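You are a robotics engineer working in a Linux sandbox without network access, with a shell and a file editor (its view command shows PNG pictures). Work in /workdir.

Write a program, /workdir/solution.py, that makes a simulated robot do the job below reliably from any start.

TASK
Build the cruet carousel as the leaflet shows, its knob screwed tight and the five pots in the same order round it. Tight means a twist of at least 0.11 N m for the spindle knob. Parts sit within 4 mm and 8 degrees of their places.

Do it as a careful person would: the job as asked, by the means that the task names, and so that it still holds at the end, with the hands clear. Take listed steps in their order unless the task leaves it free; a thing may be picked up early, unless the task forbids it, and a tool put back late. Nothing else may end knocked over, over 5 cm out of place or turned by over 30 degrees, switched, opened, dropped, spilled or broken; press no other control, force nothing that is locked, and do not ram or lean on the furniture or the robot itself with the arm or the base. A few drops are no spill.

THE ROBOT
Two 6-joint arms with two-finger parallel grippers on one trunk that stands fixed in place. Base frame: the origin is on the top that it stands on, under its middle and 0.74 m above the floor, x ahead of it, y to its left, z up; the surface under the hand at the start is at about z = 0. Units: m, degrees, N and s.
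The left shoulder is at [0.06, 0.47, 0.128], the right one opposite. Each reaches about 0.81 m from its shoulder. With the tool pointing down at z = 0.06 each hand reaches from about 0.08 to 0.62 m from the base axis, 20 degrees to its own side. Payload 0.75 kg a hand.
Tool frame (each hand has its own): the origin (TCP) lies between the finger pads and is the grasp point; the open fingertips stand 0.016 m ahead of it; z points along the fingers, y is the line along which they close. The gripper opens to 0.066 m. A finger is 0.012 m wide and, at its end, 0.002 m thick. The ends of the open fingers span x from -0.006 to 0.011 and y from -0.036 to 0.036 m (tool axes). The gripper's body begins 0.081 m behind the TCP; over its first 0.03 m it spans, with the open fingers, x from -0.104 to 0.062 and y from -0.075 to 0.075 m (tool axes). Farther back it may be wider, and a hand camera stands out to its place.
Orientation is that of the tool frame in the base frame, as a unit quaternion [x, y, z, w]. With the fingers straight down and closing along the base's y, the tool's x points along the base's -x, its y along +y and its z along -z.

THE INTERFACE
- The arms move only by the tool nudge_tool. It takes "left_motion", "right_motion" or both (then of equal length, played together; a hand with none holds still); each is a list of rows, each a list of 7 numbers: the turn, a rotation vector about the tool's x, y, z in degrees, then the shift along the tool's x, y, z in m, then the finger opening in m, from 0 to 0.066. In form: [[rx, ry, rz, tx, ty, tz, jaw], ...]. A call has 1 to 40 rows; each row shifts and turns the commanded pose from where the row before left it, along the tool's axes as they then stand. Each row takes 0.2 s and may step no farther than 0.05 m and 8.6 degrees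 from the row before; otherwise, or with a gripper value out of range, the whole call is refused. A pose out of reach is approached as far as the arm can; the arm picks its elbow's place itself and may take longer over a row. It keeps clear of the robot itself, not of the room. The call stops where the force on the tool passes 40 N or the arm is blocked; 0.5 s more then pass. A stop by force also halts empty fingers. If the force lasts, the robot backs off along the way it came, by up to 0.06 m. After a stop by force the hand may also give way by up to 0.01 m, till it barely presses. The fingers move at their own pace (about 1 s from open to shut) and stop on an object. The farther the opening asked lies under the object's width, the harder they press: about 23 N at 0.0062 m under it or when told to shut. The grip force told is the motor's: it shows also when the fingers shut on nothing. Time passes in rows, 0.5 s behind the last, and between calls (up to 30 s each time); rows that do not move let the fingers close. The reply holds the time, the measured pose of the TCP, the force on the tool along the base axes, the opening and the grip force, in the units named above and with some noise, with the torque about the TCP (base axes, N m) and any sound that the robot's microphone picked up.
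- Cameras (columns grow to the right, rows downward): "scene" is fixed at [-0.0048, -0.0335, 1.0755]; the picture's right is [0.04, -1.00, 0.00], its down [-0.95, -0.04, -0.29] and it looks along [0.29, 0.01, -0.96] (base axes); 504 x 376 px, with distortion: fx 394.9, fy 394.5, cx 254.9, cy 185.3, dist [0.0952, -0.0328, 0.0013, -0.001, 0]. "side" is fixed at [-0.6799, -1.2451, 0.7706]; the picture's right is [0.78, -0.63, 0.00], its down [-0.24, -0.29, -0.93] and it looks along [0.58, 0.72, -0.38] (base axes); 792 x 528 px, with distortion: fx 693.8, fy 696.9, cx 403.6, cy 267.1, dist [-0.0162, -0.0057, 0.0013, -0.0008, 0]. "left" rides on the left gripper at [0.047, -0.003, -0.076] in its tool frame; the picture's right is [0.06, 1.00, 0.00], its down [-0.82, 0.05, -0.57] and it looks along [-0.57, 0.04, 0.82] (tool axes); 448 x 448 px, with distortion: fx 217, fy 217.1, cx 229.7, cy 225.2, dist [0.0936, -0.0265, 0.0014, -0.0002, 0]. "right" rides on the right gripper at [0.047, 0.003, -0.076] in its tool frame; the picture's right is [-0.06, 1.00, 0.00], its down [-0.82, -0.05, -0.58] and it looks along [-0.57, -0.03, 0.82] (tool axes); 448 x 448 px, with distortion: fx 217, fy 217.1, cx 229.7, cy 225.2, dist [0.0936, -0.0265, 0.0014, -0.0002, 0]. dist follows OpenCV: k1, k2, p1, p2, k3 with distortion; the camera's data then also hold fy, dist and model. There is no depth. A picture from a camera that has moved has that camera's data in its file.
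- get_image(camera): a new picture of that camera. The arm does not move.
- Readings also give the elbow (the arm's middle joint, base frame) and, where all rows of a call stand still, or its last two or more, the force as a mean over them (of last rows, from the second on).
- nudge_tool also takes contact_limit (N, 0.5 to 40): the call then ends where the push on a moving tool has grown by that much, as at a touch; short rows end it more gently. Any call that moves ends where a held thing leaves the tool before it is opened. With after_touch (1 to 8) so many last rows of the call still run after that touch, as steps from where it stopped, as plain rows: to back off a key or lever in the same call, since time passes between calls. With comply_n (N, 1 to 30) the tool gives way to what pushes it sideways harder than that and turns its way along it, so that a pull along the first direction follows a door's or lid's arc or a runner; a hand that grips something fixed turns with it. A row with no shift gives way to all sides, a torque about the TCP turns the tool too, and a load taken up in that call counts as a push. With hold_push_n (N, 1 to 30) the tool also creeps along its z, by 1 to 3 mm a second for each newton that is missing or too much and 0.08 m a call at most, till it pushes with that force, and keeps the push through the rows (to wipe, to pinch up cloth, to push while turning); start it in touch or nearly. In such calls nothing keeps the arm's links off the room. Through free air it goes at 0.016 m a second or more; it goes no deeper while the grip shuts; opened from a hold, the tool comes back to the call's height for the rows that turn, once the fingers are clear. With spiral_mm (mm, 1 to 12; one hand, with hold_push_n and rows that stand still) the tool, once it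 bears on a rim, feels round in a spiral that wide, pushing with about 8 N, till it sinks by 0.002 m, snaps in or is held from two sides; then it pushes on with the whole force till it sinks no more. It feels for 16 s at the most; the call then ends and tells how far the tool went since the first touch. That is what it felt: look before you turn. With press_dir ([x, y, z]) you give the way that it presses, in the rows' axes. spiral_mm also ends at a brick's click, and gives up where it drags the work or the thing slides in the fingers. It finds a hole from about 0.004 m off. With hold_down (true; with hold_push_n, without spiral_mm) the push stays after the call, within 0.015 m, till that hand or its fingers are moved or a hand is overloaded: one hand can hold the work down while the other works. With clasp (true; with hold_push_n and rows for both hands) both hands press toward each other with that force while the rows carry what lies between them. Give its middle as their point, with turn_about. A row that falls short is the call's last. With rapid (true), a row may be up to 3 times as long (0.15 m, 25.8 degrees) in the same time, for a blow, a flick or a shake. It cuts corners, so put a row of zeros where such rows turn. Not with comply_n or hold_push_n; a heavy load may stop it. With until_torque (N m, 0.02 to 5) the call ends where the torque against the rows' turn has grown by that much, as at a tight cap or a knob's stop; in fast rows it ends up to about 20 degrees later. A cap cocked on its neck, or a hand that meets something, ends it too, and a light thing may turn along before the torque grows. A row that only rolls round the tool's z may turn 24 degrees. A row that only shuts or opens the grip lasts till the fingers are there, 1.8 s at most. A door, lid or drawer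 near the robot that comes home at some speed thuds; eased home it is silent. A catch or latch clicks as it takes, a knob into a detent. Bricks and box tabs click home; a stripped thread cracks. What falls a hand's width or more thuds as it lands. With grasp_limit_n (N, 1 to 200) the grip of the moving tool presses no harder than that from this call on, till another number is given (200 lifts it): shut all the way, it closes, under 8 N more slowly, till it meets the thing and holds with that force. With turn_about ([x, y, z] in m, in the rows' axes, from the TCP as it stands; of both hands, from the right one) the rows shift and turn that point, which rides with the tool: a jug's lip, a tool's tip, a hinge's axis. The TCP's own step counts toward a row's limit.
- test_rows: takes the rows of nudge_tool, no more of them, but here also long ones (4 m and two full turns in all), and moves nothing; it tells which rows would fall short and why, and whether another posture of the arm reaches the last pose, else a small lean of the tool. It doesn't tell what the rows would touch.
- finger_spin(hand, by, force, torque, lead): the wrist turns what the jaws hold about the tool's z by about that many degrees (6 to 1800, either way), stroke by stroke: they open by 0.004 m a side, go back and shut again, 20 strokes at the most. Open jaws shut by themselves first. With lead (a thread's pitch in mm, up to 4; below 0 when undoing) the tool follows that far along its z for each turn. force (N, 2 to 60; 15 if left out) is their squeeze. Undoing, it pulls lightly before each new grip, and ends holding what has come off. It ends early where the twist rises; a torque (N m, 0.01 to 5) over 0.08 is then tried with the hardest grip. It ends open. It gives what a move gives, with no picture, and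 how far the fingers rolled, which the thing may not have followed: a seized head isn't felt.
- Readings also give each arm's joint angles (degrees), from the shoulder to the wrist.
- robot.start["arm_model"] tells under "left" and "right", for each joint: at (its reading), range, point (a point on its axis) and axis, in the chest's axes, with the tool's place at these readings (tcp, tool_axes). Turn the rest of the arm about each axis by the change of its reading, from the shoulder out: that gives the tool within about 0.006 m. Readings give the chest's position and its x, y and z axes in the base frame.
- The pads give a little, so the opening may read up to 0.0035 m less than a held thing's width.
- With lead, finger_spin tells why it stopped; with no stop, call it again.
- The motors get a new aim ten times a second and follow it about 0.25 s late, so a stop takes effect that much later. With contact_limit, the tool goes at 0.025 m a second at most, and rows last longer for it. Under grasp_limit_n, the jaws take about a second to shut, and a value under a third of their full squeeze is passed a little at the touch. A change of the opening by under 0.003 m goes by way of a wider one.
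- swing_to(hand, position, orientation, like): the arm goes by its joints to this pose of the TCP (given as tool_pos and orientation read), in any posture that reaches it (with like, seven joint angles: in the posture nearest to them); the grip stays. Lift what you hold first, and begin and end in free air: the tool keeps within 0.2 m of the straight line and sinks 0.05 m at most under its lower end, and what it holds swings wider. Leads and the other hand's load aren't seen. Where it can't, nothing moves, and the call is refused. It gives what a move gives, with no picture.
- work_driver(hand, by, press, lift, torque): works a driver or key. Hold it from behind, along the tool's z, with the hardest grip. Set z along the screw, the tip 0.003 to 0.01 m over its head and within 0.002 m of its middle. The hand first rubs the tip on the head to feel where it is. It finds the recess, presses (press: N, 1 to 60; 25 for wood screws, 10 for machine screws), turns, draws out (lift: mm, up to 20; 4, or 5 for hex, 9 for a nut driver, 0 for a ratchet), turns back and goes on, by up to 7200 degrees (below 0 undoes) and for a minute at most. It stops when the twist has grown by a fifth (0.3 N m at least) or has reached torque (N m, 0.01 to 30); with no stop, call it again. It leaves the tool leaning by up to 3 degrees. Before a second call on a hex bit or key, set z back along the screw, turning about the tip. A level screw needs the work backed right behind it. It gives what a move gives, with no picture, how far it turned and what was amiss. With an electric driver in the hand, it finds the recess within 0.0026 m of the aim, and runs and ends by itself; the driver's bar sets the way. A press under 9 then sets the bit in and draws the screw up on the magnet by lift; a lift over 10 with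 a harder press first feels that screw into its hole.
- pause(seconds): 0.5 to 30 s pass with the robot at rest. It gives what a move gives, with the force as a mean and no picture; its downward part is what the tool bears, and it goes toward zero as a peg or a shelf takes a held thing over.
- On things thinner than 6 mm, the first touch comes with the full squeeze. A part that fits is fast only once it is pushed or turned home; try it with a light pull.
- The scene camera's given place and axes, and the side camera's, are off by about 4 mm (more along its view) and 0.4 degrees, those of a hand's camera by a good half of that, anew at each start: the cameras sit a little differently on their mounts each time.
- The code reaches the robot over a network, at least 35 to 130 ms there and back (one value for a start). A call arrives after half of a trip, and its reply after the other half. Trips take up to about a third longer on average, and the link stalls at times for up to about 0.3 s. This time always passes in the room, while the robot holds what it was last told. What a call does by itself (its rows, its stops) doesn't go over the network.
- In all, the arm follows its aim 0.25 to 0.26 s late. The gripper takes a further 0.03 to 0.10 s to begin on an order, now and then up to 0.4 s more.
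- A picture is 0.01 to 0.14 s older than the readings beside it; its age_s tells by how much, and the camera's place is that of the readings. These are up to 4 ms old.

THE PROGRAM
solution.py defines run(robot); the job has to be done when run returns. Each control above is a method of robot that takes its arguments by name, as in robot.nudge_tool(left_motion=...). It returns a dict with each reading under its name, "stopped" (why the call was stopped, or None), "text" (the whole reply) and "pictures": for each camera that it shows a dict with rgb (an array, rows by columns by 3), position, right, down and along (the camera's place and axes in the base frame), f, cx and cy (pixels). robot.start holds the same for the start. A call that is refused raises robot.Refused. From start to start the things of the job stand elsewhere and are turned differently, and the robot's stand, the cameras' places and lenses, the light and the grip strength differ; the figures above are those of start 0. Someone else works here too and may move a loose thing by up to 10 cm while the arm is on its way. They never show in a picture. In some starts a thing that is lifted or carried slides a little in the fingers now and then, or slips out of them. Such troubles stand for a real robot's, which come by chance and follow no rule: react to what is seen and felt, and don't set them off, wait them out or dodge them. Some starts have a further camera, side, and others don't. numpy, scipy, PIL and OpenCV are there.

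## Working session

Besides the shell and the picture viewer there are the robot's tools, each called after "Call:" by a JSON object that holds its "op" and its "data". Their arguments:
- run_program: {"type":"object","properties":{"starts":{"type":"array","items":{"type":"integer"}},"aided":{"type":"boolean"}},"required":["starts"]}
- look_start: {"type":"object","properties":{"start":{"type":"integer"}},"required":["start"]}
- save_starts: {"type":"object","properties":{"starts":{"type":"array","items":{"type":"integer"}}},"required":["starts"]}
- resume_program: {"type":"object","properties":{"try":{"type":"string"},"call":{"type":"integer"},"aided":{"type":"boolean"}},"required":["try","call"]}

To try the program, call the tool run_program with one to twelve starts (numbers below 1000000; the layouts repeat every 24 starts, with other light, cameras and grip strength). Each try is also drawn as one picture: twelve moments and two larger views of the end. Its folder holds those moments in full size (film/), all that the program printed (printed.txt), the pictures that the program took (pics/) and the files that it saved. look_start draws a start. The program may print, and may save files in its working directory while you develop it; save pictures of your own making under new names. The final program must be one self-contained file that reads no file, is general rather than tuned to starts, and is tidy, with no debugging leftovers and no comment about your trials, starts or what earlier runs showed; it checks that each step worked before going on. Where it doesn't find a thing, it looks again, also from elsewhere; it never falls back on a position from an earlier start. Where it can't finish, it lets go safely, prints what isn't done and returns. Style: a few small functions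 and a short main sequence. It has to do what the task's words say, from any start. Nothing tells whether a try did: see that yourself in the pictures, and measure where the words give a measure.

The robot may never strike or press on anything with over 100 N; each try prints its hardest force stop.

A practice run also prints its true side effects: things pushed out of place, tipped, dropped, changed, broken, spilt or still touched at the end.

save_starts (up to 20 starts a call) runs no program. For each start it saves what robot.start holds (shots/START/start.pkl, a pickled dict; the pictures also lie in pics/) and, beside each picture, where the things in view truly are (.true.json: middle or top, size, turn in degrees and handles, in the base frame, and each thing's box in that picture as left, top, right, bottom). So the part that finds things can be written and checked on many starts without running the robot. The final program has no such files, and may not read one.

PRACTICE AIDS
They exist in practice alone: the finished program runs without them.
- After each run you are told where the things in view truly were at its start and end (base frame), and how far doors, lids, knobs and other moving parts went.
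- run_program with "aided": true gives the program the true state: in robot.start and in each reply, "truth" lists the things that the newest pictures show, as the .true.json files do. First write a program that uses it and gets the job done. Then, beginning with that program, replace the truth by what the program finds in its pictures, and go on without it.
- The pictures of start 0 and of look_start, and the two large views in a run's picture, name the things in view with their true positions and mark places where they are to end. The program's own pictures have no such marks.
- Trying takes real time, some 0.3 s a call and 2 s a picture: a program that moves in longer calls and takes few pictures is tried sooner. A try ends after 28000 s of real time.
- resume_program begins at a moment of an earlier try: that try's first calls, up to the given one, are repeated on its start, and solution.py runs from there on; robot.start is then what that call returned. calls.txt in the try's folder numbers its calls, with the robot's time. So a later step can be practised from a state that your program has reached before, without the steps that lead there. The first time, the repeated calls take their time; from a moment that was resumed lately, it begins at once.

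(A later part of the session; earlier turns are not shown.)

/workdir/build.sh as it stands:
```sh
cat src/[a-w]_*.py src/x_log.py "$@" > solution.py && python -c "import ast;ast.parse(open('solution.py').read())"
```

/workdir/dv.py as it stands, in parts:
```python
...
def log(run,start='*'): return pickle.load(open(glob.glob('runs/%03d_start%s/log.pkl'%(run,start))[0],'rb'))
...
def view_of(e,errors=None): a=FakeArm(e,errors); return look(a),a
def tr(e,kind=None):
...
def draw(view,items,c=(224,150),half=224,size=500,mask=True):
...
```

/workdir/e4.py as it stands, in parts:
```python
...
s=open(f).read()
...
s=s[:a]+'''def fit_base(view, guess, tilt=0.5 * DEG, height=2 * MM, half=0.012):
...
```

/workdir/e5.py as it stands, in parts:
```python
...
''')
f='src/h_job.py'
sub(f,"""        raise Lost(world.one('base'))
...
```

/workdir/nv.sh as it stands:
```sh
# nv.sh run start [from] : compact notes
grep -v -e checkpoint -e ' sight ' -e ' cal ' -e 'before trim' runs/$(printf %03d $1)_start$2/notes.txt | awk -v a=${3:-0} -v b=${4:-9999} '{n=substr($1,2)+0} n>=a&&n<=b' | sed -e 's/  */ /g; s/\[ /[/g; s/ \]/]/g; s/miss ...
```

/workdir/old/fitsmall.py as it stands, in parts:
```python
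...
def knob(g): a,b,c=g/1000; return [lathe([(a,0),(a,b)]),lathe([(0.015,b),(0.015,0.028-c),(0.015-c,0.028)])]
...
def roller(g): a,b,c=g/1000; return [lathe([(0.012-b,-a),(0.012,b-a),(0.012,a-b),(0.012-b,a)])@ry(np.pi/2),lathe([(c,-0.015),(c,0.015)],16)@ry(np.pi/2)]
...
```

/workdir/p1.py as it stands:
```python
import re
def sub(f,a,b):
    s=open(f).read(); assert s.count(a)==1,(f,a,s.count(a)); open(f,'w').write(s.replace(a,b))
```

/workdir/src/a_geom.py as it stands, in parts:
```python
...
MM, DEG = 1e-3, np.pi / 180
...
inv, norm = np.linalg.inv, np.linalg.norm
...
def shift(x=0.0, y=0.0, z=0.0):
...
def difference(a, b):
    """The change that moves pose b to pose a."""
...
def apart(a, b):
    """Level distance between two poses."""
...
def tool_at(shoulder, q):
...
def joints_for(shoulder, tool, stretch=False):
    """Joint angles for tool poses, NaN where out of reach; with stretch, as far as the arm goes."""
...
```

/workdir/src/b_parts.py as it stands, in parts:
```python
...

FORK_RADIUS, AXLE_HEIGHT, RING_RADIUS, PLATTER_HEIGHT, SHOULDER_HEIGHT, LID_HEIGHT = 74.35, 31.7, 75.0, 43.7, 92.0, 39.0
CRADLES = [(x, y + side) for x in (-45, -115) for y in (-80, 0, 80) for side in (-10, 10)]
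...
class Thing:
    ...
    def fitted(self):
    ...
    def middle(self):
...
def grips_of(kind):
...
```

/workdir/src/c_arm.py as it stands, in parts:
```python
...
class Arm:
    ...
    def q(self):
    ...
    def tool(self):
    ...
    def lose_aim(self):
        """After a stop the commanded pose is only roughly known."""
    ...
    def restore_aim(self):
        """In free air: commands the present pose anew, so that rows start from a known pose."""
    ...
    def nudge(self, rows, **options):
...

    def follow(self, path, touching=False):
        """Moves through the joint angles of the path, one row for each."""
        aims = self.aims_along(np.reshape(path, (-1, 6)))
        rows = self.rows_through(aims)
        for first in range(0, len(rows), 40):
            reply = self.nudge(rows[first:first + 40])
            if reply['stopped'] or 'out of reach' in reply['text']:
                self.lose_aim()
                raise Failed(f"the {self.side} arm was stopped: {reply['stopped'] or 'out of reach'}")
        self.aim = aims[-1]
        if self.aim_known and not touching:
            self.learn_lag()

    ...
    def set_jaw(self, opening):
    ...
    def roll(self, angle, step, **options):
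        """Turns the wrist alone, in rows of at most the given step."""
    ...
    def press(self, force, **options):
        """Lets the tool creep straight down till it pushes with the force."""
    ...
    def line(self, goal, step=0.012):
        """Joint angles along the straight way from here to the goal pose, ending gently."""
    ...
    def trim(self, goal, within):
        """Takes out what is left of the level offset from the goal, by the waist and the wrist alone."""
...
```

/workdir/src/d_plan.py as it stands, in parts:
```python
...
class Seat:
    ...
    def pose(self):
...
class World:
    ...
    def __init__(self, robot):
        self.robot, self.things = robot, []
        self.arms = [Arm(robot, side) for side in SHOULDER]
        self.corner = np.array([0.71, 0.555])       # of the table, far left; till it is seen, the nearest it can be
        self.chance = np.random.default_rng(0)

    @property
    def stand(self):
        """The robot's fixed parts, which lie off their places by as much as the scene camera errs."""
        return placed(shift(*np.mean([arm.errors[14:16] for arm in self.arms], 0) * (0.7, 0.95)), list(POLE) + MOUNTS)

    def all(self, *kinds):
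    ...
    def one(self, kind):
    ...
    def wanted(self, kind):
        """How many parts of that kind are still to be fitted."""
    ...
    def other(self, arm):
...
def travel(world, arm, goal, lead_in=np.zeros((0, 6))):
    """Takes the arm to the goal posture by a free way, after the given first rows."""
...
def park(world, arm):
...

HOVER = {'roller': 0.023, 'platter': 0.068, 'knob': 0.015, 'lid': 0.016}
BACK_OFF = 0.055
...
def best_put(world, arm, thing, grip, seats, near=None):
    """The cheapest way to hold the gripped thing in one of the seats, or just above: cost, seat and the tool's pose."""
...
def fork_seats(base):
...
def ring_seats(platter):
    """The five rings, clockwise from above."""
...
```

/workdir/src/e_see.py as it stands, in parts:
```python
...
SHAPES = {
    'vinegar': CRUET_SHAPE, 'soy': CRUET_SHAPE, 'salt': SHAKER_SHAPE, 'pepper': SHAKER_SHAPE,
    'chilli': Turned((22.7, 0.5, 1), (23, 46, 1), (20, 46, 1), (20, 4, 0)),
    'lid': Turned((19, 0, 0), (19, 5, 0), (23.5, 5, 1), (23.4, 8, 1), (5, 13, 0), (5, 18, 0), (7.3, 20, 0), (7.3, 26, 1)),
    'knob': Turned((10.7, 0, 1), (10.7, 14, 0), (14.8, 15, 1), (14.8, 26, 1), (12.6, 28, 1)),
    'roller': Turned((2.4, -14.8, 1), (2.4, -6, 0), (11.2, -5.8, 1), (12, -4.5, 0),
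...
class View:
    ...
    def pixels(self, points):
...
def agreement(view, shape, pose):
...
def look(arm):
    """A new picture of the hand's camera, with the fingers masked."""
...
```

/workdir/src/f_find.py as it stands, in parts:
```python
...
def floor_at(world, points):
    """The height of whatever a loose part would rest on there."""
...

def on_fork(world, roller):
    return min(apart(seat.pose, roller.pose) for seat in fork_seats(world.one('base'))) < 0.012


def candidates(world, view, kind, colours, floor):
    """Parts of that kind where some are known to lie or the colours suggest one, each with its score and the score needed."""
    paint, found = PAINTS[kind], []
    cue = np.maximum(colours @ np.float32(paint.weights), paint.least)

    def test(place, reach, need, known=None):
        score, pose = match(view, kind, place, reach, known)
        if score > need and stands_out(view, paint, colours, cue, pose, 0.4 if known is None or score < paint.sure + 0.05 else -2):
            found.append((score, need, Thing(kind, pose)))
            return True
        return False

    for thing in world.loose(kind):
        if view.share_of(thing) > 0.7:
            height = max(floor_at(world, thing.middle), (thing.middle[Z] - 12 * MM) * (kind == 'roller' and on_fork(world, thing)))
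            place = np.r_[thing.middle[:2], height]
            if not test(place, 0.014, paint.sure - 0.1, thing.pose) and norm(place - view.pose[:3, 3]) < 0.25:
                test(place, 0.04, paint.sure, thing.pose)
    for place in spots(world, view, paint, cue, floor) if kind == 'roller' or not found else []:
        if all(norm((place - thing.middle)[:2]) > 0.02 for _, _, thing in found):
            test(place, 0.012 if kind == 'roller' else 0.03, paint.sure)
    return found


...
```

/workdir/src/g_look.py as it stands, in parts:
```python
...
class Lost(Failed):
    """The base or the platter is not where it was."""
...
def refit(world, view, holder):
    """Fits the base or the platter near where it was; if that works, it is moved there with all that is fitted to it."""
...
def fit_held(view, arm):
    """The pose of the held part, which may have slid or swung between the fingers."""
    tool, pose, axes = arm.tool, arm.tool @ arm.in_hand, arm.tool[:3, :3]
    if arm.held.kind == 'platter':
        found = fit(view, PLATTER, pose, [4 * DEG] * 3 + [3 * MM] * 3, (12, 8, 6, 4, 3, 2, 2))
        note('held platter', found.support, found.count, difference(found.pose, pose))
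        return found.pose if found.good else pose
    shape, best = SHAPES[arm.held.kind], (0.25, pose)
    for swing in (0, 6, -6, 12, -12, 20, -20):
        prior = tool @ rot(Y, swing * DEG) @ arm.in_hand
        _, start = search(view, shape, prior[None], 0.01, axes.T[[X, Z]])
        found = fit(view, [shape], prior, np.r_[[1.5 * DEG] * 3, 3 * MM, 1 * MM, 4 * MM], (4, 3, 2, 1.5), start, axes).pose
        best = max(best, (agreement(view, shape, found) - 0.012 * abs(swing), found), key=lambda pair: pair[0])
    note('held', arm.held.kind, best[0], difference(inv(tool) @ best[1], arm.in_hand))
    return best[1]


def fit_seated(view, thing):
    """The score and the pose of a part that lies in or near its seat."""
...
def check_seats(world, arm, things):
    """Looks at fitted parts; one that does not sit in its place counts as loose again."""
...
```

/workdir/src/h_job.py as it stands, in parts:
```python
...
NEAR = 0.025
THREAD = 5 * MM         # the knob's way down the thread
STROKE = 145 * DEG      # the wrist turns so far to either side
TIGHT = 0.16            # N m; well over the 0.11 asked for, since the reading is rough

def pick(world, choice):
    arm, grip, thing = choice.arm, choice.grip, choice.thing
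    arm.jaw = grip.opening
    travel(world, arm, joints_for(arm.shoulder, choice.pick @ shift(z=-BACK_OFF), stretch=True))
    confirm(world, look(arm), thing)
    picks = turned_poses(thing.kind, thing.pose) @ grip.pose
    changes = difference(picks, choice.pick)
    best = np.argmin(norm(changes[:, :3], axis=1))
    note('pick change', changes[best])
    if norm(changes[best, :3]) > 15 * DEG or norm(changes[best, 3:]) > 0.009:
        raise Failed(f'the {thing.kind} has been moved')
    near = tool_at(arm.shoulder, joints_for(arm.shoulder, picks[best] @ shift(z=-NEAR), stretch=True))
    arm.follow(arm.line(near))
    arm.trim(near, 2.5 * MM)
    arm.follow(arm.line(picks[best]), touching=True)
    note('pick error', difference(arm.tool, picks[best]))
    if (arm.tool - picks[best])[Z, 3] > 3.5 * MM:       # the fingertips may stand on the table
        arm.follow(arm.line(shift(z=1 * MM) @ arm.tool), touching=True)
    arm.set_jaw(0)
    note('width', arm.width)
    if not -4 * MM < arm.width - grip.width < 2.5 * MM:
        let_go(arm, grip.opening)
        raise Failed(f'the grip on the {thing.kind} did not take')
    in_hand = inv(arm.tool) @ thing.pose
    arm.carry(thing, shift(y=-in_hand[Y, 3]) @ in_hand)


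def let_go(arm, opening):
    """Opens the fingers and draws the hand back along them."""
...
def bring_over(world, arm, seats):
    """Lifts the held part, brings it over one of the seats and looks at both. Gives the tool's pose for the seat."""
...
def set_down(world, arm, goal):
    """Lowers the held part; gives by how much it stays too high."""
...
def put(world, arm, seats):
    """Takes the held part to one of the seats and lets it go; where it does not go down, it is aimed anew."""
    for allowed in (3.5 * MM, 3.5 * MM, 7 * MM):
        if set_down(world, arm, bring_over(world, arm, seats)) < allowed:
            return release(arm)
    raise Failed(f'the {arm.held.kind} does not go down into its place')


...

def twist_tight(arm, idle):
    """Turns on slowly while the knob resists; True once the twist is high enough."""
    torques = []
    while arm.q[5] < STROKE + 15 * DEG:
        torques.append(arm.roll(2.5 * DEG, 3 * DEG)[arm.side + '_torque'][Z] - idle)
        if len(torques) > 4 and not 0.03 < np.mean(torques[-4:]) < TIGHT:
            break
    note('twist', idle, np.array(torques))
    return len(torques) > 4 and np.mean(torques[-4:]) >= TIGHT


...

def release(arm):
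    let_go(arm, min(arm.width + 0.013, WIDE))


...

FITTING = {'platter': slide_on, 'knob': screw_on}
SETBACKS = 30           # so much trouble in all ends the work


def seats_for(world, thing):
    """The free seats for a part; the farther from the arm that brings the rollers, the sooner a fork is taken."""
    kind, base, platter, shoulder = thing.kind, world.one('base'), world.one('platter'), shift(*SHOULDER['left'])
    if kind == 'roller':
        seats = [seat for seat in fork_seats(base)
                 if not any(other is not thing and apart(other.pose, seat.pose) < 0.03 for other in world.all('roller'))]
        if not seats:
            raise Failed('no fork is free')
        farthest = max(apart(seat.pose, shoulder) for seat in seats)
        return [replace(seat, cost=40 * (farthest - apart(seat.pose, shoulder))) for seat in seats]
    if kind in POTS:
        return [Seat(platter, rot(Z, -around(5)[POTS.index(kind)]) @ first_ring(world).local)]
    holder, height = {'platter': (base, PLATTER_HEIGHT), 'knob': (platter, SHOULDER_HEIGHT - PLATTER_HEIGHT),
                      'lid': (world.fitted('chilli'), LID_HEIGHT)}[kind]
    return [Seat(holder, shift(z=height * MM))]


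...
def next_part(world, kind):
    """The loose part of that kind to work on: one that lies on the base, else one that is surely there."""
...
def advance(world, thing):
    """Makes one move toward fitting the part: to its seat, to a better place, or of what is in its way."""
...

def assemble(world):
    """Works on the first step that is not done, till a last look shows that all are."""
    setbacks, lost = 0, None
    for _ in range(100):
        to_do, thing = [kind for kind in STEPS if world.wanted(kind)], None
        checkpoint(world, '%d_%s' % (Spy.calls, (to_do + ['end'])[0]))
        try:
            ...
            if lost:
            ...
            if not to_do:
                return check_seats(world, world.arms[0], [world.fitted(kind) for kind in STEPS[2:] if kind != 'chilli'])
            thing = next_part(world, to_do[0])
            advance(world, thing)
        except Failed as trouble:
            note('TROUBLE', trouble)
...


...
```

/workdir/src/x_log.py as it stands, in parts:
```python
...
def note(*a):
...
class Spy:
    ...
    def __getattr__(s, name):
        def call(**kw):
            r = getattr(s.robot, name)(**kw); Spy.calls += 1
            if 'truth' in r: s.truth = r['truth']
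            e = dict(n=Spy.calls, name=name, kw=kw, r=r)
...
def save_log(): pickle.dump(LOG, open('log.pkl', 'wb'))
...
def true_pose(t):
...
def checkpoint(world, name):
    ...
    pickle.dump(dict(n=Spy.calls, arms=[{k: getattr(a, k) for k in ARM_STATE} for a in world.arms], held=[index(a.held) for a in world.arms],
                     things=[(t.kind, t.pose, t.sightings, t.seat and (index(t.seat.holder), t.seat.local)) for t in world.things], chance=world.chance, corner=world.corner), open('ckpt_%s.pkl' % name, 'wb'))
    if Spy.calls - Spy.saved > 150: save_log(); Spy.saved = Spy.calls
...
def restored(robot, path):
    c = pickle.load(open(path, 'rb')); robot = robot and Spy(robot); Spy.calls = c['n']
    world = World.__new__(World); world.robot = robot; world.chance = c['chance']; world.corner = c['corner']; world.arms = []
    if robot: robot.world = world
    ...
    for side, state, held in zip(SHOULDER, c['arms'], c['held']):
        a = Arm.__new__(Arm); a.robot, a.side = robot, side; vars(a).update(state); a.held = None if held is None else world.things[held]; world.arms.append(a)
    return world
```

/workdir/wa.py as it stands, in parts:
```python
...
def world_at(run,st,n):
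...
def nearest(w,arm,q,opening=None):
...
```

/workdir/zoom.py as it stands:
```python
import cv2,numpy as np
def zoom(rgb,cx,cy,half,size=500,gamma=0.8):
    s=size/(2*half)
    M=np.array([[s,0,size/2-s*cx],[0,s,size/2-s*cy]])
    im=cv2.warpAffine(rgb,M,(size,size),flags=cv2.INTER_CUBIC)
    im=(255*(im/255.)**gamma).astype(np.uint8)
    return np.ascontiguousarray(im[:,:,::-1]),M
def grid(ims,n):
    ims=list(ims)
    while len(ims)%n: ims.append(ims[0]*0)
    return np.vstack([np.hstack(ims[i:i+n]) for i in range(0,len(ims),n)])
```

```bash
cd /workdir; cat > t43.py <<'E'
from dv import *
run,st,a,b=map(int,sys.argv[1:5]); name=sys.argv[5]
L=log(run,st); last=None
for e in L:
    if not a<=e['n']<=b: continue
    t=e['r'].get('truth') or []; t=t['things'] if isinstance(t,dict) else t
    k=[x for x in t if name in x['name']]; bs=[x for x in t if x['name']=='cruet platter']
    kw=e['kw']; side='left' if 'left_motion' in kw else 'right' if 'right_motion' in kw else kw.get('hand',kw.get('camera'))
    if side=='scene': continue
    m=np.array(kw.get(side+'_motion',[[0]*7])); r=e['r']; out=''
    if bs and k:
        P=mock.true_pose(S,bs[0]); c=np.array(k[0]['centre'])
        rs=[s.pose[:3,3] for s in ring_seats(Thing('platter',P))]; d=min(((c-x) for x in rs),key=norm); out=str(d[:2]*1e3)
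    A=e['arms'][side]
    print(e['n'],e['name'][:5],len(m),'jaw %.0f'%(m[-1,6]*1e3),r.get(side+'_grip_width'),r.get(side+'_tool_pos'),'F',r.get(side+'_ft_force'),'|',[(x['centre'],x['tilt']) for x in k],[(x['centre'][:2],x['yaw']) for x in bs],out)
E
python t43.py 21 30 284 296 pepper; python t43.py 21 29 434 446 pepper
```

```text
284 get_i 1 jaw 0 None None F None | [([0.249, 0.293, 0.037], 0)] [([0.216, -0.053], -57.0)] [ 52.41 273.56]
285 nudge 4 jaw 66 0.0658 [0.256, 0.2997, 0.0683] F [-0.1, -1.2, 5.9] | [([0.249, 0.293, 0.037], 0)] [([0.216, -0.053], -57.0)] [ 52.41 273.56]
286 nudge 4 jaw 66 0.0658 [0.2568, 0.2993, 0.0448] F [-0.4, -1.4, 6.0] | [([0.249, 0.293, 0.037], 0)] [([0.216, -0.053], -57.0)] [ 52.41 273.56]
287 nudge 1 jaw 0 0.0441 [0.2562, 0.2993, 0.0438] F [-2.7, 1.1, 5.3] | [([0.249, 0.293, 0.037], 0)] [([0.216, -0.053], -57.0)] [ 52.41 273.56]
288 nudge 23 jaw 0 0.0441 [0.2147, 0.0615, 0.1223] F [1.1, -1.2, 3.9] | [([0.205, 0.055, 0.117], 0)] [([0.216, -0.053], -57.0)] [ 8.41 35.56]
289 get_i 1 jaw 0 None None F None | [([0.205, 0.055, 0.117], 0)] [([0.216, -0.053], -57.0)] [ 8.41 35.56]
290 nudge 7 jaw 0 0.0441 [0.2072, 0.0255, 0.1051] F [-4.2, 12.5, -3.8] | [([0.198, 0.019, 0.1], 1)] [([0.216, -0.053], -57.0)] [ 1.41 -0.44]
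291 nudge 4 jaw 0 0.0441 [0.2065, 0.0253, 0.0867] F [1.0, -1.3, 6.2] | [([0.197, 0.019, 0.082], 1)] [([0.216, -0.053], -57.0)] [ 0.41 -0.44]
292 nudge 1 jaw 57 0.0573 [0.2061, 0.0257, 0.0861] F [0.4, -1.7, 4.3] | [([0.197, 0.019, 0.082], 0)] [([0.216, -0.053], -57.0)] [ 0.41 -0.44]
293 nudge 4 jaw 57 0.0573 [0.2067, 0.0257, 0.142] F [-0.6, -0.7, -5.7] | [([0.197, 0.019, 0.082], 0)] [([0.216, -0.053], -57.0)] [ 0.41 -0.44]
294 nudge 3 jaw 66 0.0661 [0.2139, 0.0429, 0.1784] F [1.1, -1.8, -6.8] | [([0.197, 0.019, 0.082], 0)] [([0.216, -0.053], -57.0)] [ 0.41 -0.44]
295 get_i 1 jaw 0 None None F None | [([0.197, 0.019, 0.082], 0)] [([0.216, -0.053], -57.0)] [ 0.41 -0.44]
296 nudge 3 jaw 66 0.0661 [0.2094, 0.0345, 0.2351] F [-4.3, 14.9, -7.0] | [([0.197, 0.019, 0.082], 0)] [([0.216, -0.053], -57.0)] [ 0.41 -0.44]
434 nudge 4 jaw 66 0.0664 [-0.0157, 0.2762, 0.0436] F [0.3, -1.5, 5.3] | [([-0.016, 0.272, 0.032], 0)] [([0.315, -0.015], -50.0)] [-302.9   217.46]
435 nudge 1 jaw 0 0.0443 [-0.0161, 0.2768, 0.0428] F [0.1, 0.4, 6.3] | [([-0.017, 0.272, 0.032], 0)] [([0.315, -0.015], -50.0)] [-303.9   217.46]
436 nudge 38 jaw 0 0.0443 [0.2893, 0.0989, 0.1249] F [7.5, -9.4, -1.8] | [([0.288, 0.091, 0.114], 1)] [([0.315, -0.015], -50.0)] [ 1.1  36.46]
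437 get_i 1 jaw 0 None None F None | [([0.288, 0.091, 0.114], 1)] [([0.315, -0.015], -50.0)] [ 1.1  36.46]
438 nudge 7 jaw 0 0.0443 [0.2903, 0.059, 0.1139] F [-3.9, 7.0, -0.2] | [([0.288, 0.049, 0.103], 8)] [([0.315, -0.015], -50.0)] [ 1.1  -5.54]
439 nudge 1 jaw 0 0.0443 [0.2893, 0.0597, 0.1137] F [-6.7, 8.4, -2.4] | [([0.287, 0.05, 0.103], 8)] [([0.315, -0.015], -50.0)] [ 0.1  -4.54]
440 nudge 4 jaw 0 0.0443 [0.2902, 0.0587, 0.0986] F [1.2, 1.9, 13.4] | [([0.288, 0.049, 0.088], 9)] [([0.316, -0.016], -50.0)] [ 0.1  -4.54]
441 nudge 3 jaw 0 0.0443 [0.2902, 0.0585, 0.0985] F [-2.0, 5.8, 11.8] | [([0.288, 0.048, 0.088], 9)] [([0.316, -0.016], -50.0)] [ 0.1  -5.54]
442 nudge 1 jaw 57 0.0569 [0.289, 0.0591, 0.0903] F [-0.6, 0.2, 3.0] | [([0.288, 0.052, 0.086], 15)] [([0.316, -0.016], -50.0)] [ 0.1  -1.54]
443 nudge 4 jaw 57 0.0569 [0.2904, 0.0837, 0.1399] F [0.2, -0.3, -4.7] | [([0.288, 0.052, 0.086], 15)] [([0.316, -0.016], -50.0)] [ 0.1  -1.54]
444 nudge 6 jaw 66 0.066 [0.2737, 0.1132, 0.1682] F [6.6, -9.2, 1.1] | [([0.288, 0.052, 0.086], 15)] [([0.316, -0.016], -50.0)] [ 0.1  -1.54]
445 get_i 1 jaw 0 None None F None | [([0.288, 0.052, 0.086], 15)] [([0.316, -0.016], -50.0)] [ 0.1  -1.54]
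446 nudge 24 jaw 66 0.066 [0.297, 0.4848, 0.1343] F [8.7, 0.5, -0.9] | [([0.288, 0.052, 0.086], 15)] [([0.316, -0.016], -50.0)] [ 0.1  -1.54]
```

```bash
cd /workdir; cat > t44.py <<'E'
"""t44.py run:st:n:kind ... : raw zoom and overlay of the fit (magenta) on a part"""
from dv import *
ims=[]
for spec in sys.argv[1:]:
    run,st,n,kind=spec.split(':'); L=log(int(run),st); i=[i for i,e in enumerate(L) if e['n']==int(n)][0]; e,nxt=L[i],L[i+1]
    v,a=view_of(e); side=e['kw']['camera']
    if a.held==kind: p0,p1=a.tool@a.in_hand,a.tool@nxt['arms'][side]['in_hand']
    else:
        p0,p1=([p for k,p,f in x['things'] if k==kind][0] for x in (e,nxt))
    c=v.pixels((p0@shift(z=0.03))[:3,3]); half=int(0.05*217/norm((p0@shift(z=0.03))[:3,3]-v.pose[:3,3])*1.2)
    ims+= [draw(v,[],c,half,500,False),draw(v,[([SHAPES[kind]],p0,(255,255,0)),([SHAPES[kind]],p1,(255,0,255))],c,half,500,True)]
ims=ims[0::2]+ims[1::2]
cv2.imwrite('v/c.png',grid(ims,len(ims)//2))
E
python t44.py 21:29:437:pepper 21:29:445:pepper 21:30:295:pepper
```

```text
(no output)
```

View /workdir/v/c.png

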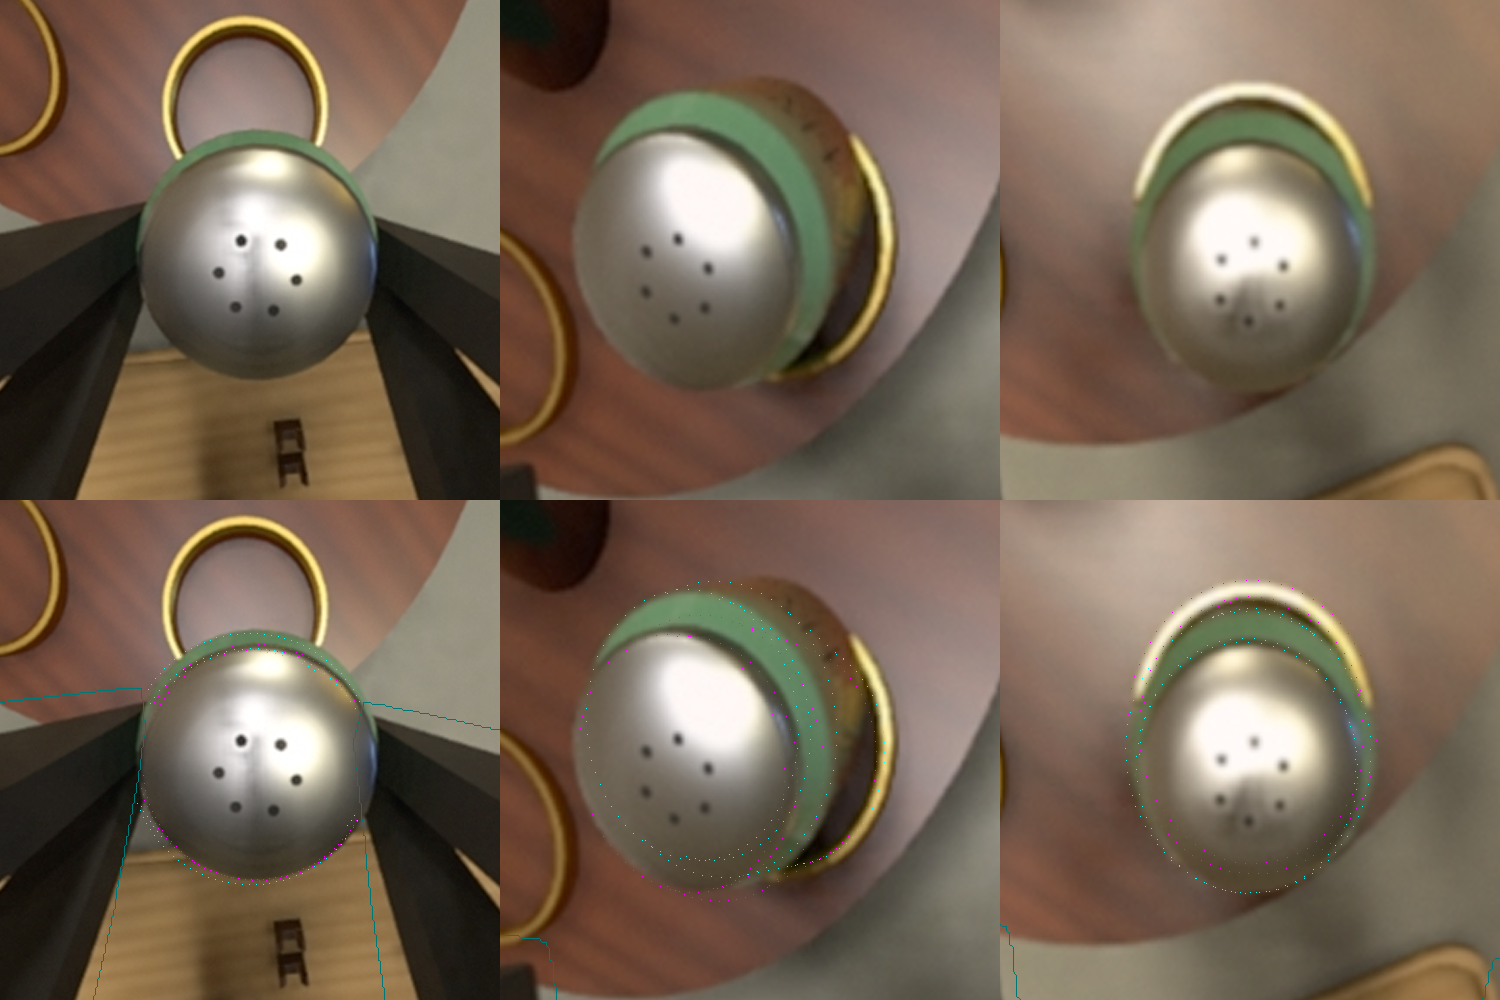

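```bash
cd /workdir; cat > t45.py <<'E'
from wa import *
L=log(21,29)
for e in L:
    if 86<=e['n']<=100:
        r=e['r']; m=np.array(e['kw'].get('left_motion',[[0]*7]))
        print(e['n'],e['name'][:5],len(m),m[:,3:6].sum(0)*1e3,r.get('left_tool_pos'),r.get('left_ft_force'),r.get('left_joint angles'),r.get('left_grip_width'))
w=world_at(21,29,92); a=w.arms[0]
for n in (91,92,93):
    e=[e for e in L if e['n']==n][0]; w=world_at(21,29,n); a=w.arms[0]; print(n,a.tool[:3,3],nearest(w,a,a.q))
print([(k,p[:3,3]) for k,p in tr([e for e in L if e['n']==92][0]) if norm(p[:2,3]-a.tool[:2,3])<0.15])
print([(t.kind,t.pose[:3,3]) for t in w.things if norm(t.pose[:2,3]-a.tool[:2,3])<0.15])
print([e for e in L if e['n']==92][0]['r']['text'][:600])
E
python t45.py; python ev.py 700 224 21:29:86,89
```

```text
86 nudge 17 [-161.9  -264.06  325.76] [0.2482, 0.1829, 0.129] [1.7, -0.8, 4.9] [55.4, 0.6, 0.0, 108.7, 2.4, 71.5, -57.2] 0.0658
87 get_i 1 [0. 0. 0.] None None None None
88 nudge 12 [17.78 14.06 47.6 ] [0.2544, 0.2009, 0.0812] [0.3, -1.2, 6.1] [53.0, 2.3, 0.0, 116.5, 2.2, 62.0, 18.9] 0.0381
89 get_i 1 [0. 0. 0.] None None None None
90 nudge 4 [ 0.64 -2.19 30.61] [0.2512, 0.1995, 0.0507] [1.8, -1.1, 4.1] [53.7, 5.3, 0.0, 119.5, 2.0, 55.9, 15.6] 0.0381
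91 nudge 1 [-0.43  2.27 -0.05] [0.2513, 0.2006, 0.0491] [-2.5, 3.0, 1.2] [53.6, 5.5, 0.0, 119.6, 2.0, 55.8, 15.3] 0.0381
92 nudge 4 [-1.15  2.09 24.77] [0.2569, 0.196, 0.042] [2.0, -1.9, 6.8] [53.4, 6.2, 0.0, 120.2, 1.9, 52.4, 15.7] 0.038
93 swing 1 [0. 0. 0.] [0.2569, 0.196, 0.0421] [-0.4, 1.1, -1.9] [53.4, 6.2, 0.0, 120.2, 1.9, 52.4, 15.7] 0.0379
94 nudge 14 [-201.33  -36.24  -82.88] [0.4492, 0.1408, 0.1233] [-12.2, 9.2, -3.4] [39.3, 33.2, 0.0, 61.3, 2.4, 86.5, 72.2] 0.0661
95 get_i 1 [0. 0. 0.] None None None None
96 nudge 5 [22.74 -8.29 55.32] [0.4317, 0.1218, 0.0764] [2.1, -1.7, 4.1] [42.4, 34.8, 0.0, 67.7, 2.0, 78.6, 52.2] 0.0381
97 get_i 1 [0. 0. 0.] None None None None
98 nudge 4 [-3.76  3.26 30.15] [0.4335, 0.1229, 0.0448] [2.0, -1.7, 3.5] [42.2, 36.7, 0.0, 70.4, 2.1, 74.1, 45.8] 0.0381
99 nudge 4 [-1.19  0.84 23.93] [0.4339, 0.1237, 0.0218] [1.6, -2.0, 4.6] [42.1, 37.9, 0.0, 73.0, 2.1, 69.8, 45.4] 0.0381
100 nudge 1 [0. 0. 0.] [0.4338, 0.1242, 0.0203] [-2.7, 3.0, 3.7] [42.1, 38.1, 0.0, 73.0, 2.0, 69.7, 45.4] 0.0226
91 [0.26 0.19 0.05] ([(np.float64(12.0), 'roller tray', 11), (np.float64(13.0), 'roller', 12), (np.float64(15.0), 'roller tray', 11)], 35)
92 [0.26 0.19 0.05] ([(np.float64(11.2), 'roller tray', 11), (np.float64(12.5), 'roller', 11), (np.float64(13.2), 'roller tray', 11)], 33)
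93 [0.26 0.18 0.04] ([(np.float64(1.0), 'roller tray', 11), (np.float64(7.4), 'roller', 13), (np.float64(10.9), 'roller tray', 16)], 26)
[('roller', array([0.26, 0.19, 0.02])), ('soy', array([0.25, 0.33, 0.01])), ('chilli', array([0.32, 0.27, 0.01])), ('roller tray', array([0.32, 0.29, 0.  ]))]
[('chilli', array([0.33, 0.27, 0.01])), ('roller', array([0.26, 0.19, 0.02])), ('roller tray', array([0.33, 0.29, 0.  ]))]
t: 261.0
left_tool_pos: [0.2569, 0.196, 0.042]
left_orientation: [0.313, 0.95, -0.017, 0.001]
left_ft_force: [2.0, -1.9, 6.8]
left_torque: [0.28, 0.04, 0.02]
left_grip_width: 0.038
left_grasp_force: 0.0
left_joint angles: [53.4, 6.2, 0.0, 120.2, 1.9, 52.4, 15.7]
left_elbow: [0.1133, 0.3979, 0.4199]
right_tool_pos: [0.318, -0.4683, 0.4276]
right_orientation: [0.021, 0.978, 0.006, 0.206]
right_ft_force: [-0.6, 1.0, -0.3]
right_torque: [-0.06, 0.03, -0.02]
right_grip_width: 0.0657
right_grasp_force: 0.1
right_joint angles: [0.2, -22.6, 0.0, 75.1, 0.1, 103.8, 2.7]
right_elbow: [-0.004, -0.4705, 0.
```

View /workdir/v/c.png

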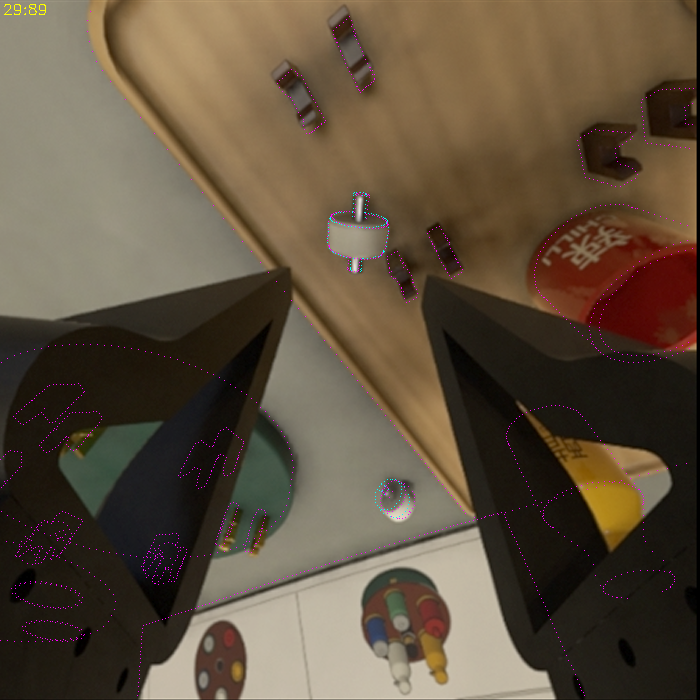

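```bash
cd /workdir; cat > e1.py <<'E'
from p1 import sub
B,C,D,F,G,H,XL=['src/'+n+'.py' for n in 'b_parts c_arm d_plan f_find g_look h_job x_log'.split()]
sub(B,"FORK_RADIUS, AXLE_HEIGHT, RING_RADIUS, PLATTER_HEIGHT, SHOULDER_HEIGHT, LID_HEIGHT = 74.35, 31.7, 75.0, 43.7, 92.0, 39.0",
"FORK_RADIUS, AXLE_HEIGHT, RING_RADIUS, PLATTER_HEIGHT, STUD_HEIGHT, LID_HEIGHT = 74.35, 31.7, 75.0, 43.7, 97.4, 39.0")
sub(C,'''    def follow(self, path, touching=False):''','''    def relax(self):
        """Puts the aim in the middle of the joints' friction, so that the tool stays where it is when the wrist shakes it."""
        self.lose_aim()
        self.restore_aim()

    def follow(self, path, touching=False, **options):''')
sub(C,"reply = self.nudge(rows[first:first + 40])","reply = self.nudge(rows[first:first + 40], **options)")
sub(D,'''        self.chance = np.random.default_rng(0)
''','''        self.chance = np.random.default_rng(0)
        self.screwed, self.tight = 0.0, False       # how far the knob has been turned, and whether that is enough

    @property
    def clock(self):
        return max(arm.reply['t'] for arm in self.arms)
''')
sub(D,"'knob': 0.015,","'knob': 0.011,")
sub(F,'''def on_fork(world, roller):
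    return min(apart(seat.pose, roller.pose) for seat in fork_seats(world.one('base'))) < 0.012
''','''def footing(world, thing):
    """The place under a known part: on the floor, or higher for one that was put on a fork, the stud or the pot."""
    height = floor_at(world, thing.middle)
    if thing.kind == 'roller' and min(apart(seat.pose, thing.pose) for seat in fork_seats(world.one('base'))) < 0.012:
        height = max(height, thing.middle[Z] - 12 * MM)
    elif thing.kind in ('knob', 'lid') and thing.pose[Z, 3] > 0.08:
        height = thing.pose[Z, 3]
    return np.r_[thing.middle[:2], height]
''')
sub(F,'''            height = max(floor_at(world, thing.middle), (thing.middle[Z] - 12 * MM) * (kind == 'roller' and on_fork(world, thing)))
            place = np.r_[thing.middle[:2], height]
''','''            place = footing(world, thing)
''')
sub(G,'''    for swing in (0, 6, -6, 12, -12, 20, -20):
''','''    for swing in (0, 6, -6, 12, -12, 20, -20) if arm.held.kind == 'roller' else (0, 10, -10, 20, -20):
''')
sub(G,"best = max(best, (agreement(view, shape, found) - 0.012 * abs(swing), found), key=lambda pair: pair[0])",
"unlikely = abs(swing) * (0.012 if arm.held.kind == 'roller' else 0.025)\n        best = max(best, (agreement(view, shape, found) - unlikely, found), key=lambda pair: pair[0])")
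s=open(H).read()
a,b=s.index("def twist_tight"),s.index("def release")
s=s[:a]+'''def set_on_stud(world, arm, seats):
    """Lowers the knob onto the stud; where it hangs, it feels for the bore."""
    if set_down(world, arm, bring_over(world, arm, seats)) > 2.5 * MM:
        arm.press(5, spiral_mm=3)
    release(arm)


def reach_knob(world, knob):
    """Brings an open hand round the knob on its stud. Gives that arm."""
    grip = grips_of('knob')[0]
    arm = min(world.arms, key=lambda arm: best_put(world, arm, knob, grip, [knob.seat])[0])
    goal, arm.jaw = best_put(world, arm, knob, grip, [knob.seat])[2], grip.opening
    park(world, world.other(arm))
    travel(world, arm, joints_for(arm.shoulder, goal @ shift(z=-BACK_OFF), stretch=True))
    view = look(arm)
    refit(world, view, knob.seat.holder)
    score, pose = fit_seated(view, knob)
    note('knob', score, difference(pose, knob.seat.pose))
    if score < 0.4 or apart(pose, knob.seat.pose) > 5 * MM:
        knob.troubles += 1
        if knob.troubles > 3 and world.screwed < STROKE:
            knob.seat = None
        raise Lost(world.one('platter'))
    reach_for(arm, shift(*(pose - goal @ inv(grip.pose))[:2, 3]) @ goal)
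    return arm


def regrip(arm, height):
    """Turns the open hand back and shuts it on the knob's head; lower down, the fingers would jam against the platter."""
    arm.relax()
    arm.roll(-STROKE - arm.q[5], 23 * DEG)
    for _ in range(3):
        if abs(height - arm.tool[Z, 3]) > 3.5 * MM:
            arm.follow(arm.line(shift(z=height - arm.tool[Z, 3]) @ arm.tool), touching=True)
            arm.relax()
    arm.set_jaw(0)
    return arm.width > 0.023


def twist(arm):
    return -arm.reply[arm.side + '_torque'] @ arm.tool[:3, Z]


def twist_tight(arm, idle):
    """Turns on slowly while the knob resists; True once the twist is high enough."""
    twists = []
    while arm.q[5] < STROKE + 15 * DEG and (len(twists) < 4 or 0.03 < np.mean(twists[-4:]) < TIGHT):
        arm.roll(2.5 * DEG, 3 * DEG)
        twists.append(twist(arm) - idle)
    note('twist', idle, list(np.round(twists, 2).tolist()))
    return len(twists) >= 4 and np.mean(twists[-4:]) >= TIGHT


def tighten(world, knob):
    """Screws the knob down stroke by stroke. A high twist before the thread's end counts only if the next grip finds it too."""
    arm, idle, resisted = reach_knob(world, knob), [0.04], False
    height = (STUD_HEIGHT + 23) * MM
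    for _ in range(16):
        if not regrip(arm, height):
            break
        start, near_end = arm.q[5], world.screwed + 2 * STROKE > THREAD - 60 * DEG
        stopped = resisted or arm.roll(STROKE - start, 10 * DEG, until_torque=0.05 if near_end else 0.1)['stopped']
        note('stroke', arm.q[5] / DEG, twist(arm), arm.width, (arm.tool[:3, 3] - knob.pose[:3, 3]) / MM, world.screwed / DEG)
        if not stopped:
            idle.append(twist(arm))
        resisted, before = bool(stopped) and twist_tight(arm, np.median(idle)), resisted
        world.screwed += arm.q[5] - start
        world.tight = resisted and (before or world.screwed > 0.95 * THREAD)
        arm.set_jaw(0.046)
        if world.tight:
            knob.seat.local = shift(z=-THREAD / (2 * np.pi) * PITCH) @ knob.seat.local
            break
    let_go(arm, 0.046)
    knob.pose = knob.seat.pose
    if not world.tight:
        raise Lost(world.one('platter'))


'''+s[b:]
open(H,'w').write(s)
sub(H,'''THREAD = 5 * MM         # the knob's way down the thread
''','''THREAD = 2160 * DEG     # the knob's turn from the top of the stud to its seat
PITCH = 1 * MM
''')
sub(H,'''def pick(world, choice):''','''def reach_for(arm, goal):
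    """Brings the open hand from above to the pose of a grip."""
    near = tool_at(arm.shoulder, joints_for(arm.shoulder, goal @ shift(z=-NEAR), stretch=True))
    arm.follow(arm.line(near))
    arm.trim(near, 2.5 * MM)
    arm.follow(arm.line(goal), touching=True, contact_limit=20)
    note('pick error', difference(arm.tool, goal))


def pick(world, choice):''')
sub(H,'''    near = tool_at(arm.shoulder, joints_for(arm.shoulder, picks[best] @ shift(z=-NEAR), stretch=True))
    arm.follow(arm.line(near))
    arm.trim(near, 2.5 * MM)
    arm.follow(arm.line(picks[best]), touching=True)
    note('pick error', difference(arm.tool, picks[best]))
''','''    reach_for(arm, picks[best])
''')
sub(H,"for allowed in (3.5 * MM, 3.5 * MM, 7 * MM):","for allowed in (3 * MM, 3.5 * MM, 7 * MM):")
sub(H,"FITTING = {'platter': slide_on, 'knob': screw_on}\nSETBACKS = 30           # so much trouble in all ends the work\n",
"FITTING = {'platter': slide_on, 'knob': set_on_stud}\nSETBACKS = 30           # so much trouble in all ends the work\nPATIENCE = 2400         # and so do so many seconds\n")
sub(H,"(platter, SHOULDER_HEIGHT - PLATTER_HEIGHT)","(platter, STUD_HEIGHT - PLATTER_HEIGHT)")
sub(H,'''def assemble(world):''','''def steps_left(world):
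    return [kind for kind in STEPS if world.wanted(kind) or kind == 'knob' and not world.tight]


def assemble(world):''')
sub(H,'''    for _ in range(100):
        to_do, thing = [kind for kind in STEPS if world.wanted(kind)], None
''','''    while world.clock < PATIENCE:
        to_do, thing = steps_left(world), None
''')
sub(H,'''                return check_seats(world, world.arms[0], [world.fitted(kind) for kind in STEPS[2:] if kind != 'chilli'])
            thing = next_part(world, to_do[0])
            advance(world, thing)
''','''                return check_seats(world, world.arms[0], [world.fitted(kind) for kind in STEPS[3:] if kind != 'chilli'])
            if world.wanted(to_do[0]):
                thing = next_part(world, to_do[0])
                advance(world, thing)
            else:
                tighten(world, world.fitted('knob'))
''')
sub(XL,"chance=world.chance, corner=world.corner)","chance=world.chance, corner=world.corner, screwed=world.screwed, tight=world.tight)")
sub(XL,"world.corner = c['corner']; world.arms = []","world.corner = c['corner']; world.arms = []; world.screwed = c.get('screwed', 0.0); world.tight = c.get('tight', any(k == 'knob' and s for k, _, _, s in c['things']))")
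sub(XL,"vars(a).update(state); a.held","vars(a).update(state); a.reply = robot and robot.start; a.held")
sub(XL,"            r = getattr(s.robot, name)(**kw); Spy.calls += 1\n","            if Spy.calls > 1000: raise RuntimeError('call cap')\n            r = getattr(s.robot, name)(**kw); Spy.calls += 1\n")
E
python e1.py; ls runs/021_start26 runs/021_start30 runs/020_start24 | grep knob | head; cat > m7.py <<'E'
RESUME = '/workdir/runs/021_start26/ckpt_199_knob.pkl'
def run(robot):
    global STEPS
    try:
        world = restored(robot, RESUME)
        STEPS = STEPS[:3]
        try: assemble(world)
        except Failed as e: print('FAILED', e); traceback.print_exc()
    except Exception: traceback.print_exc()
    save_log()
E
ls runs/021_start26 | grep knob | sort -t_ -k2 -n | head -3
```

```text
ckpt_201_knob.pkl
ckpt_1206_knob.pkl
ckpt_1402_knob.pkl
ckpt_1596_knob.pkl
ckpt_1804_knob.pkl
ckpt_1990_knob.pkl
ckpt_200_knob.pkl
ckpt_2184_knob.pkl
ckpt_2383_knob.pkl
ckpt_2568_knob.pkl
ckpt_200_knob.pkl
ckpt_427_knob.pkl
ckpt_429_knob.pkl
```

```bash
cd /workdir; sed -i 's/ckpt_199_knob/ckpt_200_knob/' m7.py; sh build.sh m7.py
```

```text
(no output)
```

Call:
{"op": "resume_program", "data": {"try": "021_start26", "call": 200, "aided": true}}

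```text
start 26: the program ran to its end; ended at 685 s after 23 calls; force stops 0; side effects: cruets knob is still touched; picture: runs/023_start26/film.png
truly, at the start (base frame, m): cruet stand base middle [0.3, -0.052, 0.051], turned -90.0 degrees; roller middle [0.095, 0.266, 0.012], turned 101.0 degrees; roller middle [0.369, 0.202, 0.017], turned 94.0 degrees; roller middle [0.186, 0.273, 0.017], turned 130.0 degrees; roller middle [0.269, 0.373, 0.017], turned 84.0 degrees; roller middle [0.279, 0.131, 0.017], turned 114.0 degrees; roller middle [0.456, 0.026, 0.012], turned 158.0 degrees; cruet platter middle [0.361, -0.325, 0.028], turned -90.0 degrees; soy cruet middle [0.368, 0.302, 0.048], turned 25.0 degrees; vinegar cruet middle [0.253, 0.433, 0.043], turned 84.0 degrees; salt shaker middle [0.429, 0.187, 0.037], turned 37.0 degrees; pepper shaker middle [0.619, 0.268, 0.032], turned 166.0 degrees; chilli pot middle [0.124, -0.007, 0.023], turned 51.0 degrees; chilli pot lid middle [0.114, -0.189, 0.014], turned 2.0 degrees; spindle knob middle [0.11, -0.118, 0.014], turned -67.0 degrees; roller tray middle [0.321, 0.245, 0.013], turned -90.0 degrees
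truly, at the end (base frame, m): cruet stand base middle [0.299, -0.052, 0.051], turned -90.0 degrees; roller middle [0.299, 0.022, 0.032], turned -90.0 degrees; roller middle [0.235, -0.016, 0.032], turned -30.0 degrees; roller middle [0.3, -0.127, 0.032], turned 90.0 degrees; roller middle [0.363, -0.088, 0.032], turned 150.0 degrees; roller middle [0.363, -0.014, 0.032], turned -150.0 degrees; roller middle [0.235, -0.09, 0.032], turned -150.0 degrees; cruet platter middle [0.299, -0.052, 0.067], turned -52.0 degrees; soy cruet middle [0.368, 0.303, 0.048], turned 25.0 degrees; vinegar cruet middle [0.253, 0.433, 0.043], turned 84.0 degrees; salt shaker middle [0.428, 0.187, 0.037], turned 37.0 degrees; pepper shaker middle [0.619, 0.268, 0.032], turned 166.0 degrees; chilli pot middle [0.124, -0.007, 0.023], turned 51.0 degrees; chilli pot lid middle [0.114, -0.189, 0.014], turned 2.0 degrees; spindle knob middle [0.299, -0.052, 0.111], turned -6.0 degrees; cruet carousel leaflet middle [0.6, -0.042, 0.133], turned -91.0 degrees
Traceback (most recent call last):
  File "solution.py", line 2084, in run
    try: assemble(world)
         ~~~~~~~~^^^^^^^
  File "solution.py", line 2005, in assemble
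    tighten(world, world.fitted('knob'))
    ~~~~~~~^^^^^^^^^^^^^^^^^^^^^^^^^^^^^
  File "solution.py", line 1880, in tighten
    note('stroke', arm.q[5] / DEG, twist(arm), arm.width, (arm.tool[:3, 3] - knob.pose[:3, 3]) / MM, world.screwed / DEG)
                                   ~~~~~^^^^^
  File "solution.py", line 1858, in twist
    return -arm.reply[arm.side + '_torque'] @ arm.tool[:3, Z]
           ^^^^^^^^^^^^^^^^^^^^^^^^^^^^^^^^
TypeError: bad operand type for unary -: 'list'
```

```bash
cd /workdir; sh nv.sh 23 26; python t42.py 23 26 222 300 | cut -c1-150
```

```text
#202 choice knob right 0.8238 0.03 0.06139 True
#204 pick change [0.07 0.01 -7.02][0.41 0.02 -0.15]
#206 pick error [-0.18 0.01 -0.11][-0.79 -0.22 0.68]
#207 width 0.0272
#209 held knob 0.5909 [0.43 1.96 0.][-1.33 -0.67 0.7]
#209 refit platter 0.9245 503 [-0.06 0.03 6.15][-0.15 -0.64 -0.09]
#210 hover error [-0.12 -0.17 0.06][-0.01 0.22 -1.83]
#211 put error [0.57 -0.03 0.35][0.33 1.17 -0.51]
#215 refit platter 0.9383 600 [-0.18 0.14 -0.][0.47 0.81 -0.86]
#215 seated knob 0.7868 [-0.85 0.32 -6.18][-0.7 -1.07 -0.17] 0.9044
#217 refit platter 0.9532 641 [-0.3 0.17 -0.06][-0.44 -0.76 -0.73]
#217 knob 0.6987 [-1.28 0.45 6.78][-0.94 -0.73 -0.17]
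#219 pick error [-0.09 0.24 -0.18][-0.67 1.09 0.37]
222 nudge rz 0 jaw 0 | w 28.1 q6 -146 z 119.7 F [-0.2, -0.3, -0.2] Tz 0.04 | [([0.3, -0.052, 0.111], -77.0, 0)] [-90.0, -52.0] 
223 nudge rz 290 jaw 0 | w 28.1 q6 143 z 119.0 F [1.8, 1.8, 1.9] Tz 0.05 | [([0.299, -0.052, 0.111], -6.0, 0)] [-90.0, -52.0] 
```

```bash
cd /workdir; python - <<'E'
from p1 import sub
sub('src/h_job.py',"return -arm.reply[arm.side + '_torque'] @ arm.tool[:3, Z]","return -np.dot(arm.reply[arm.side + '_torque'], arm.tool[:3, Z])")
E
sh build.sh m7.py
```

```text
(no output)
```

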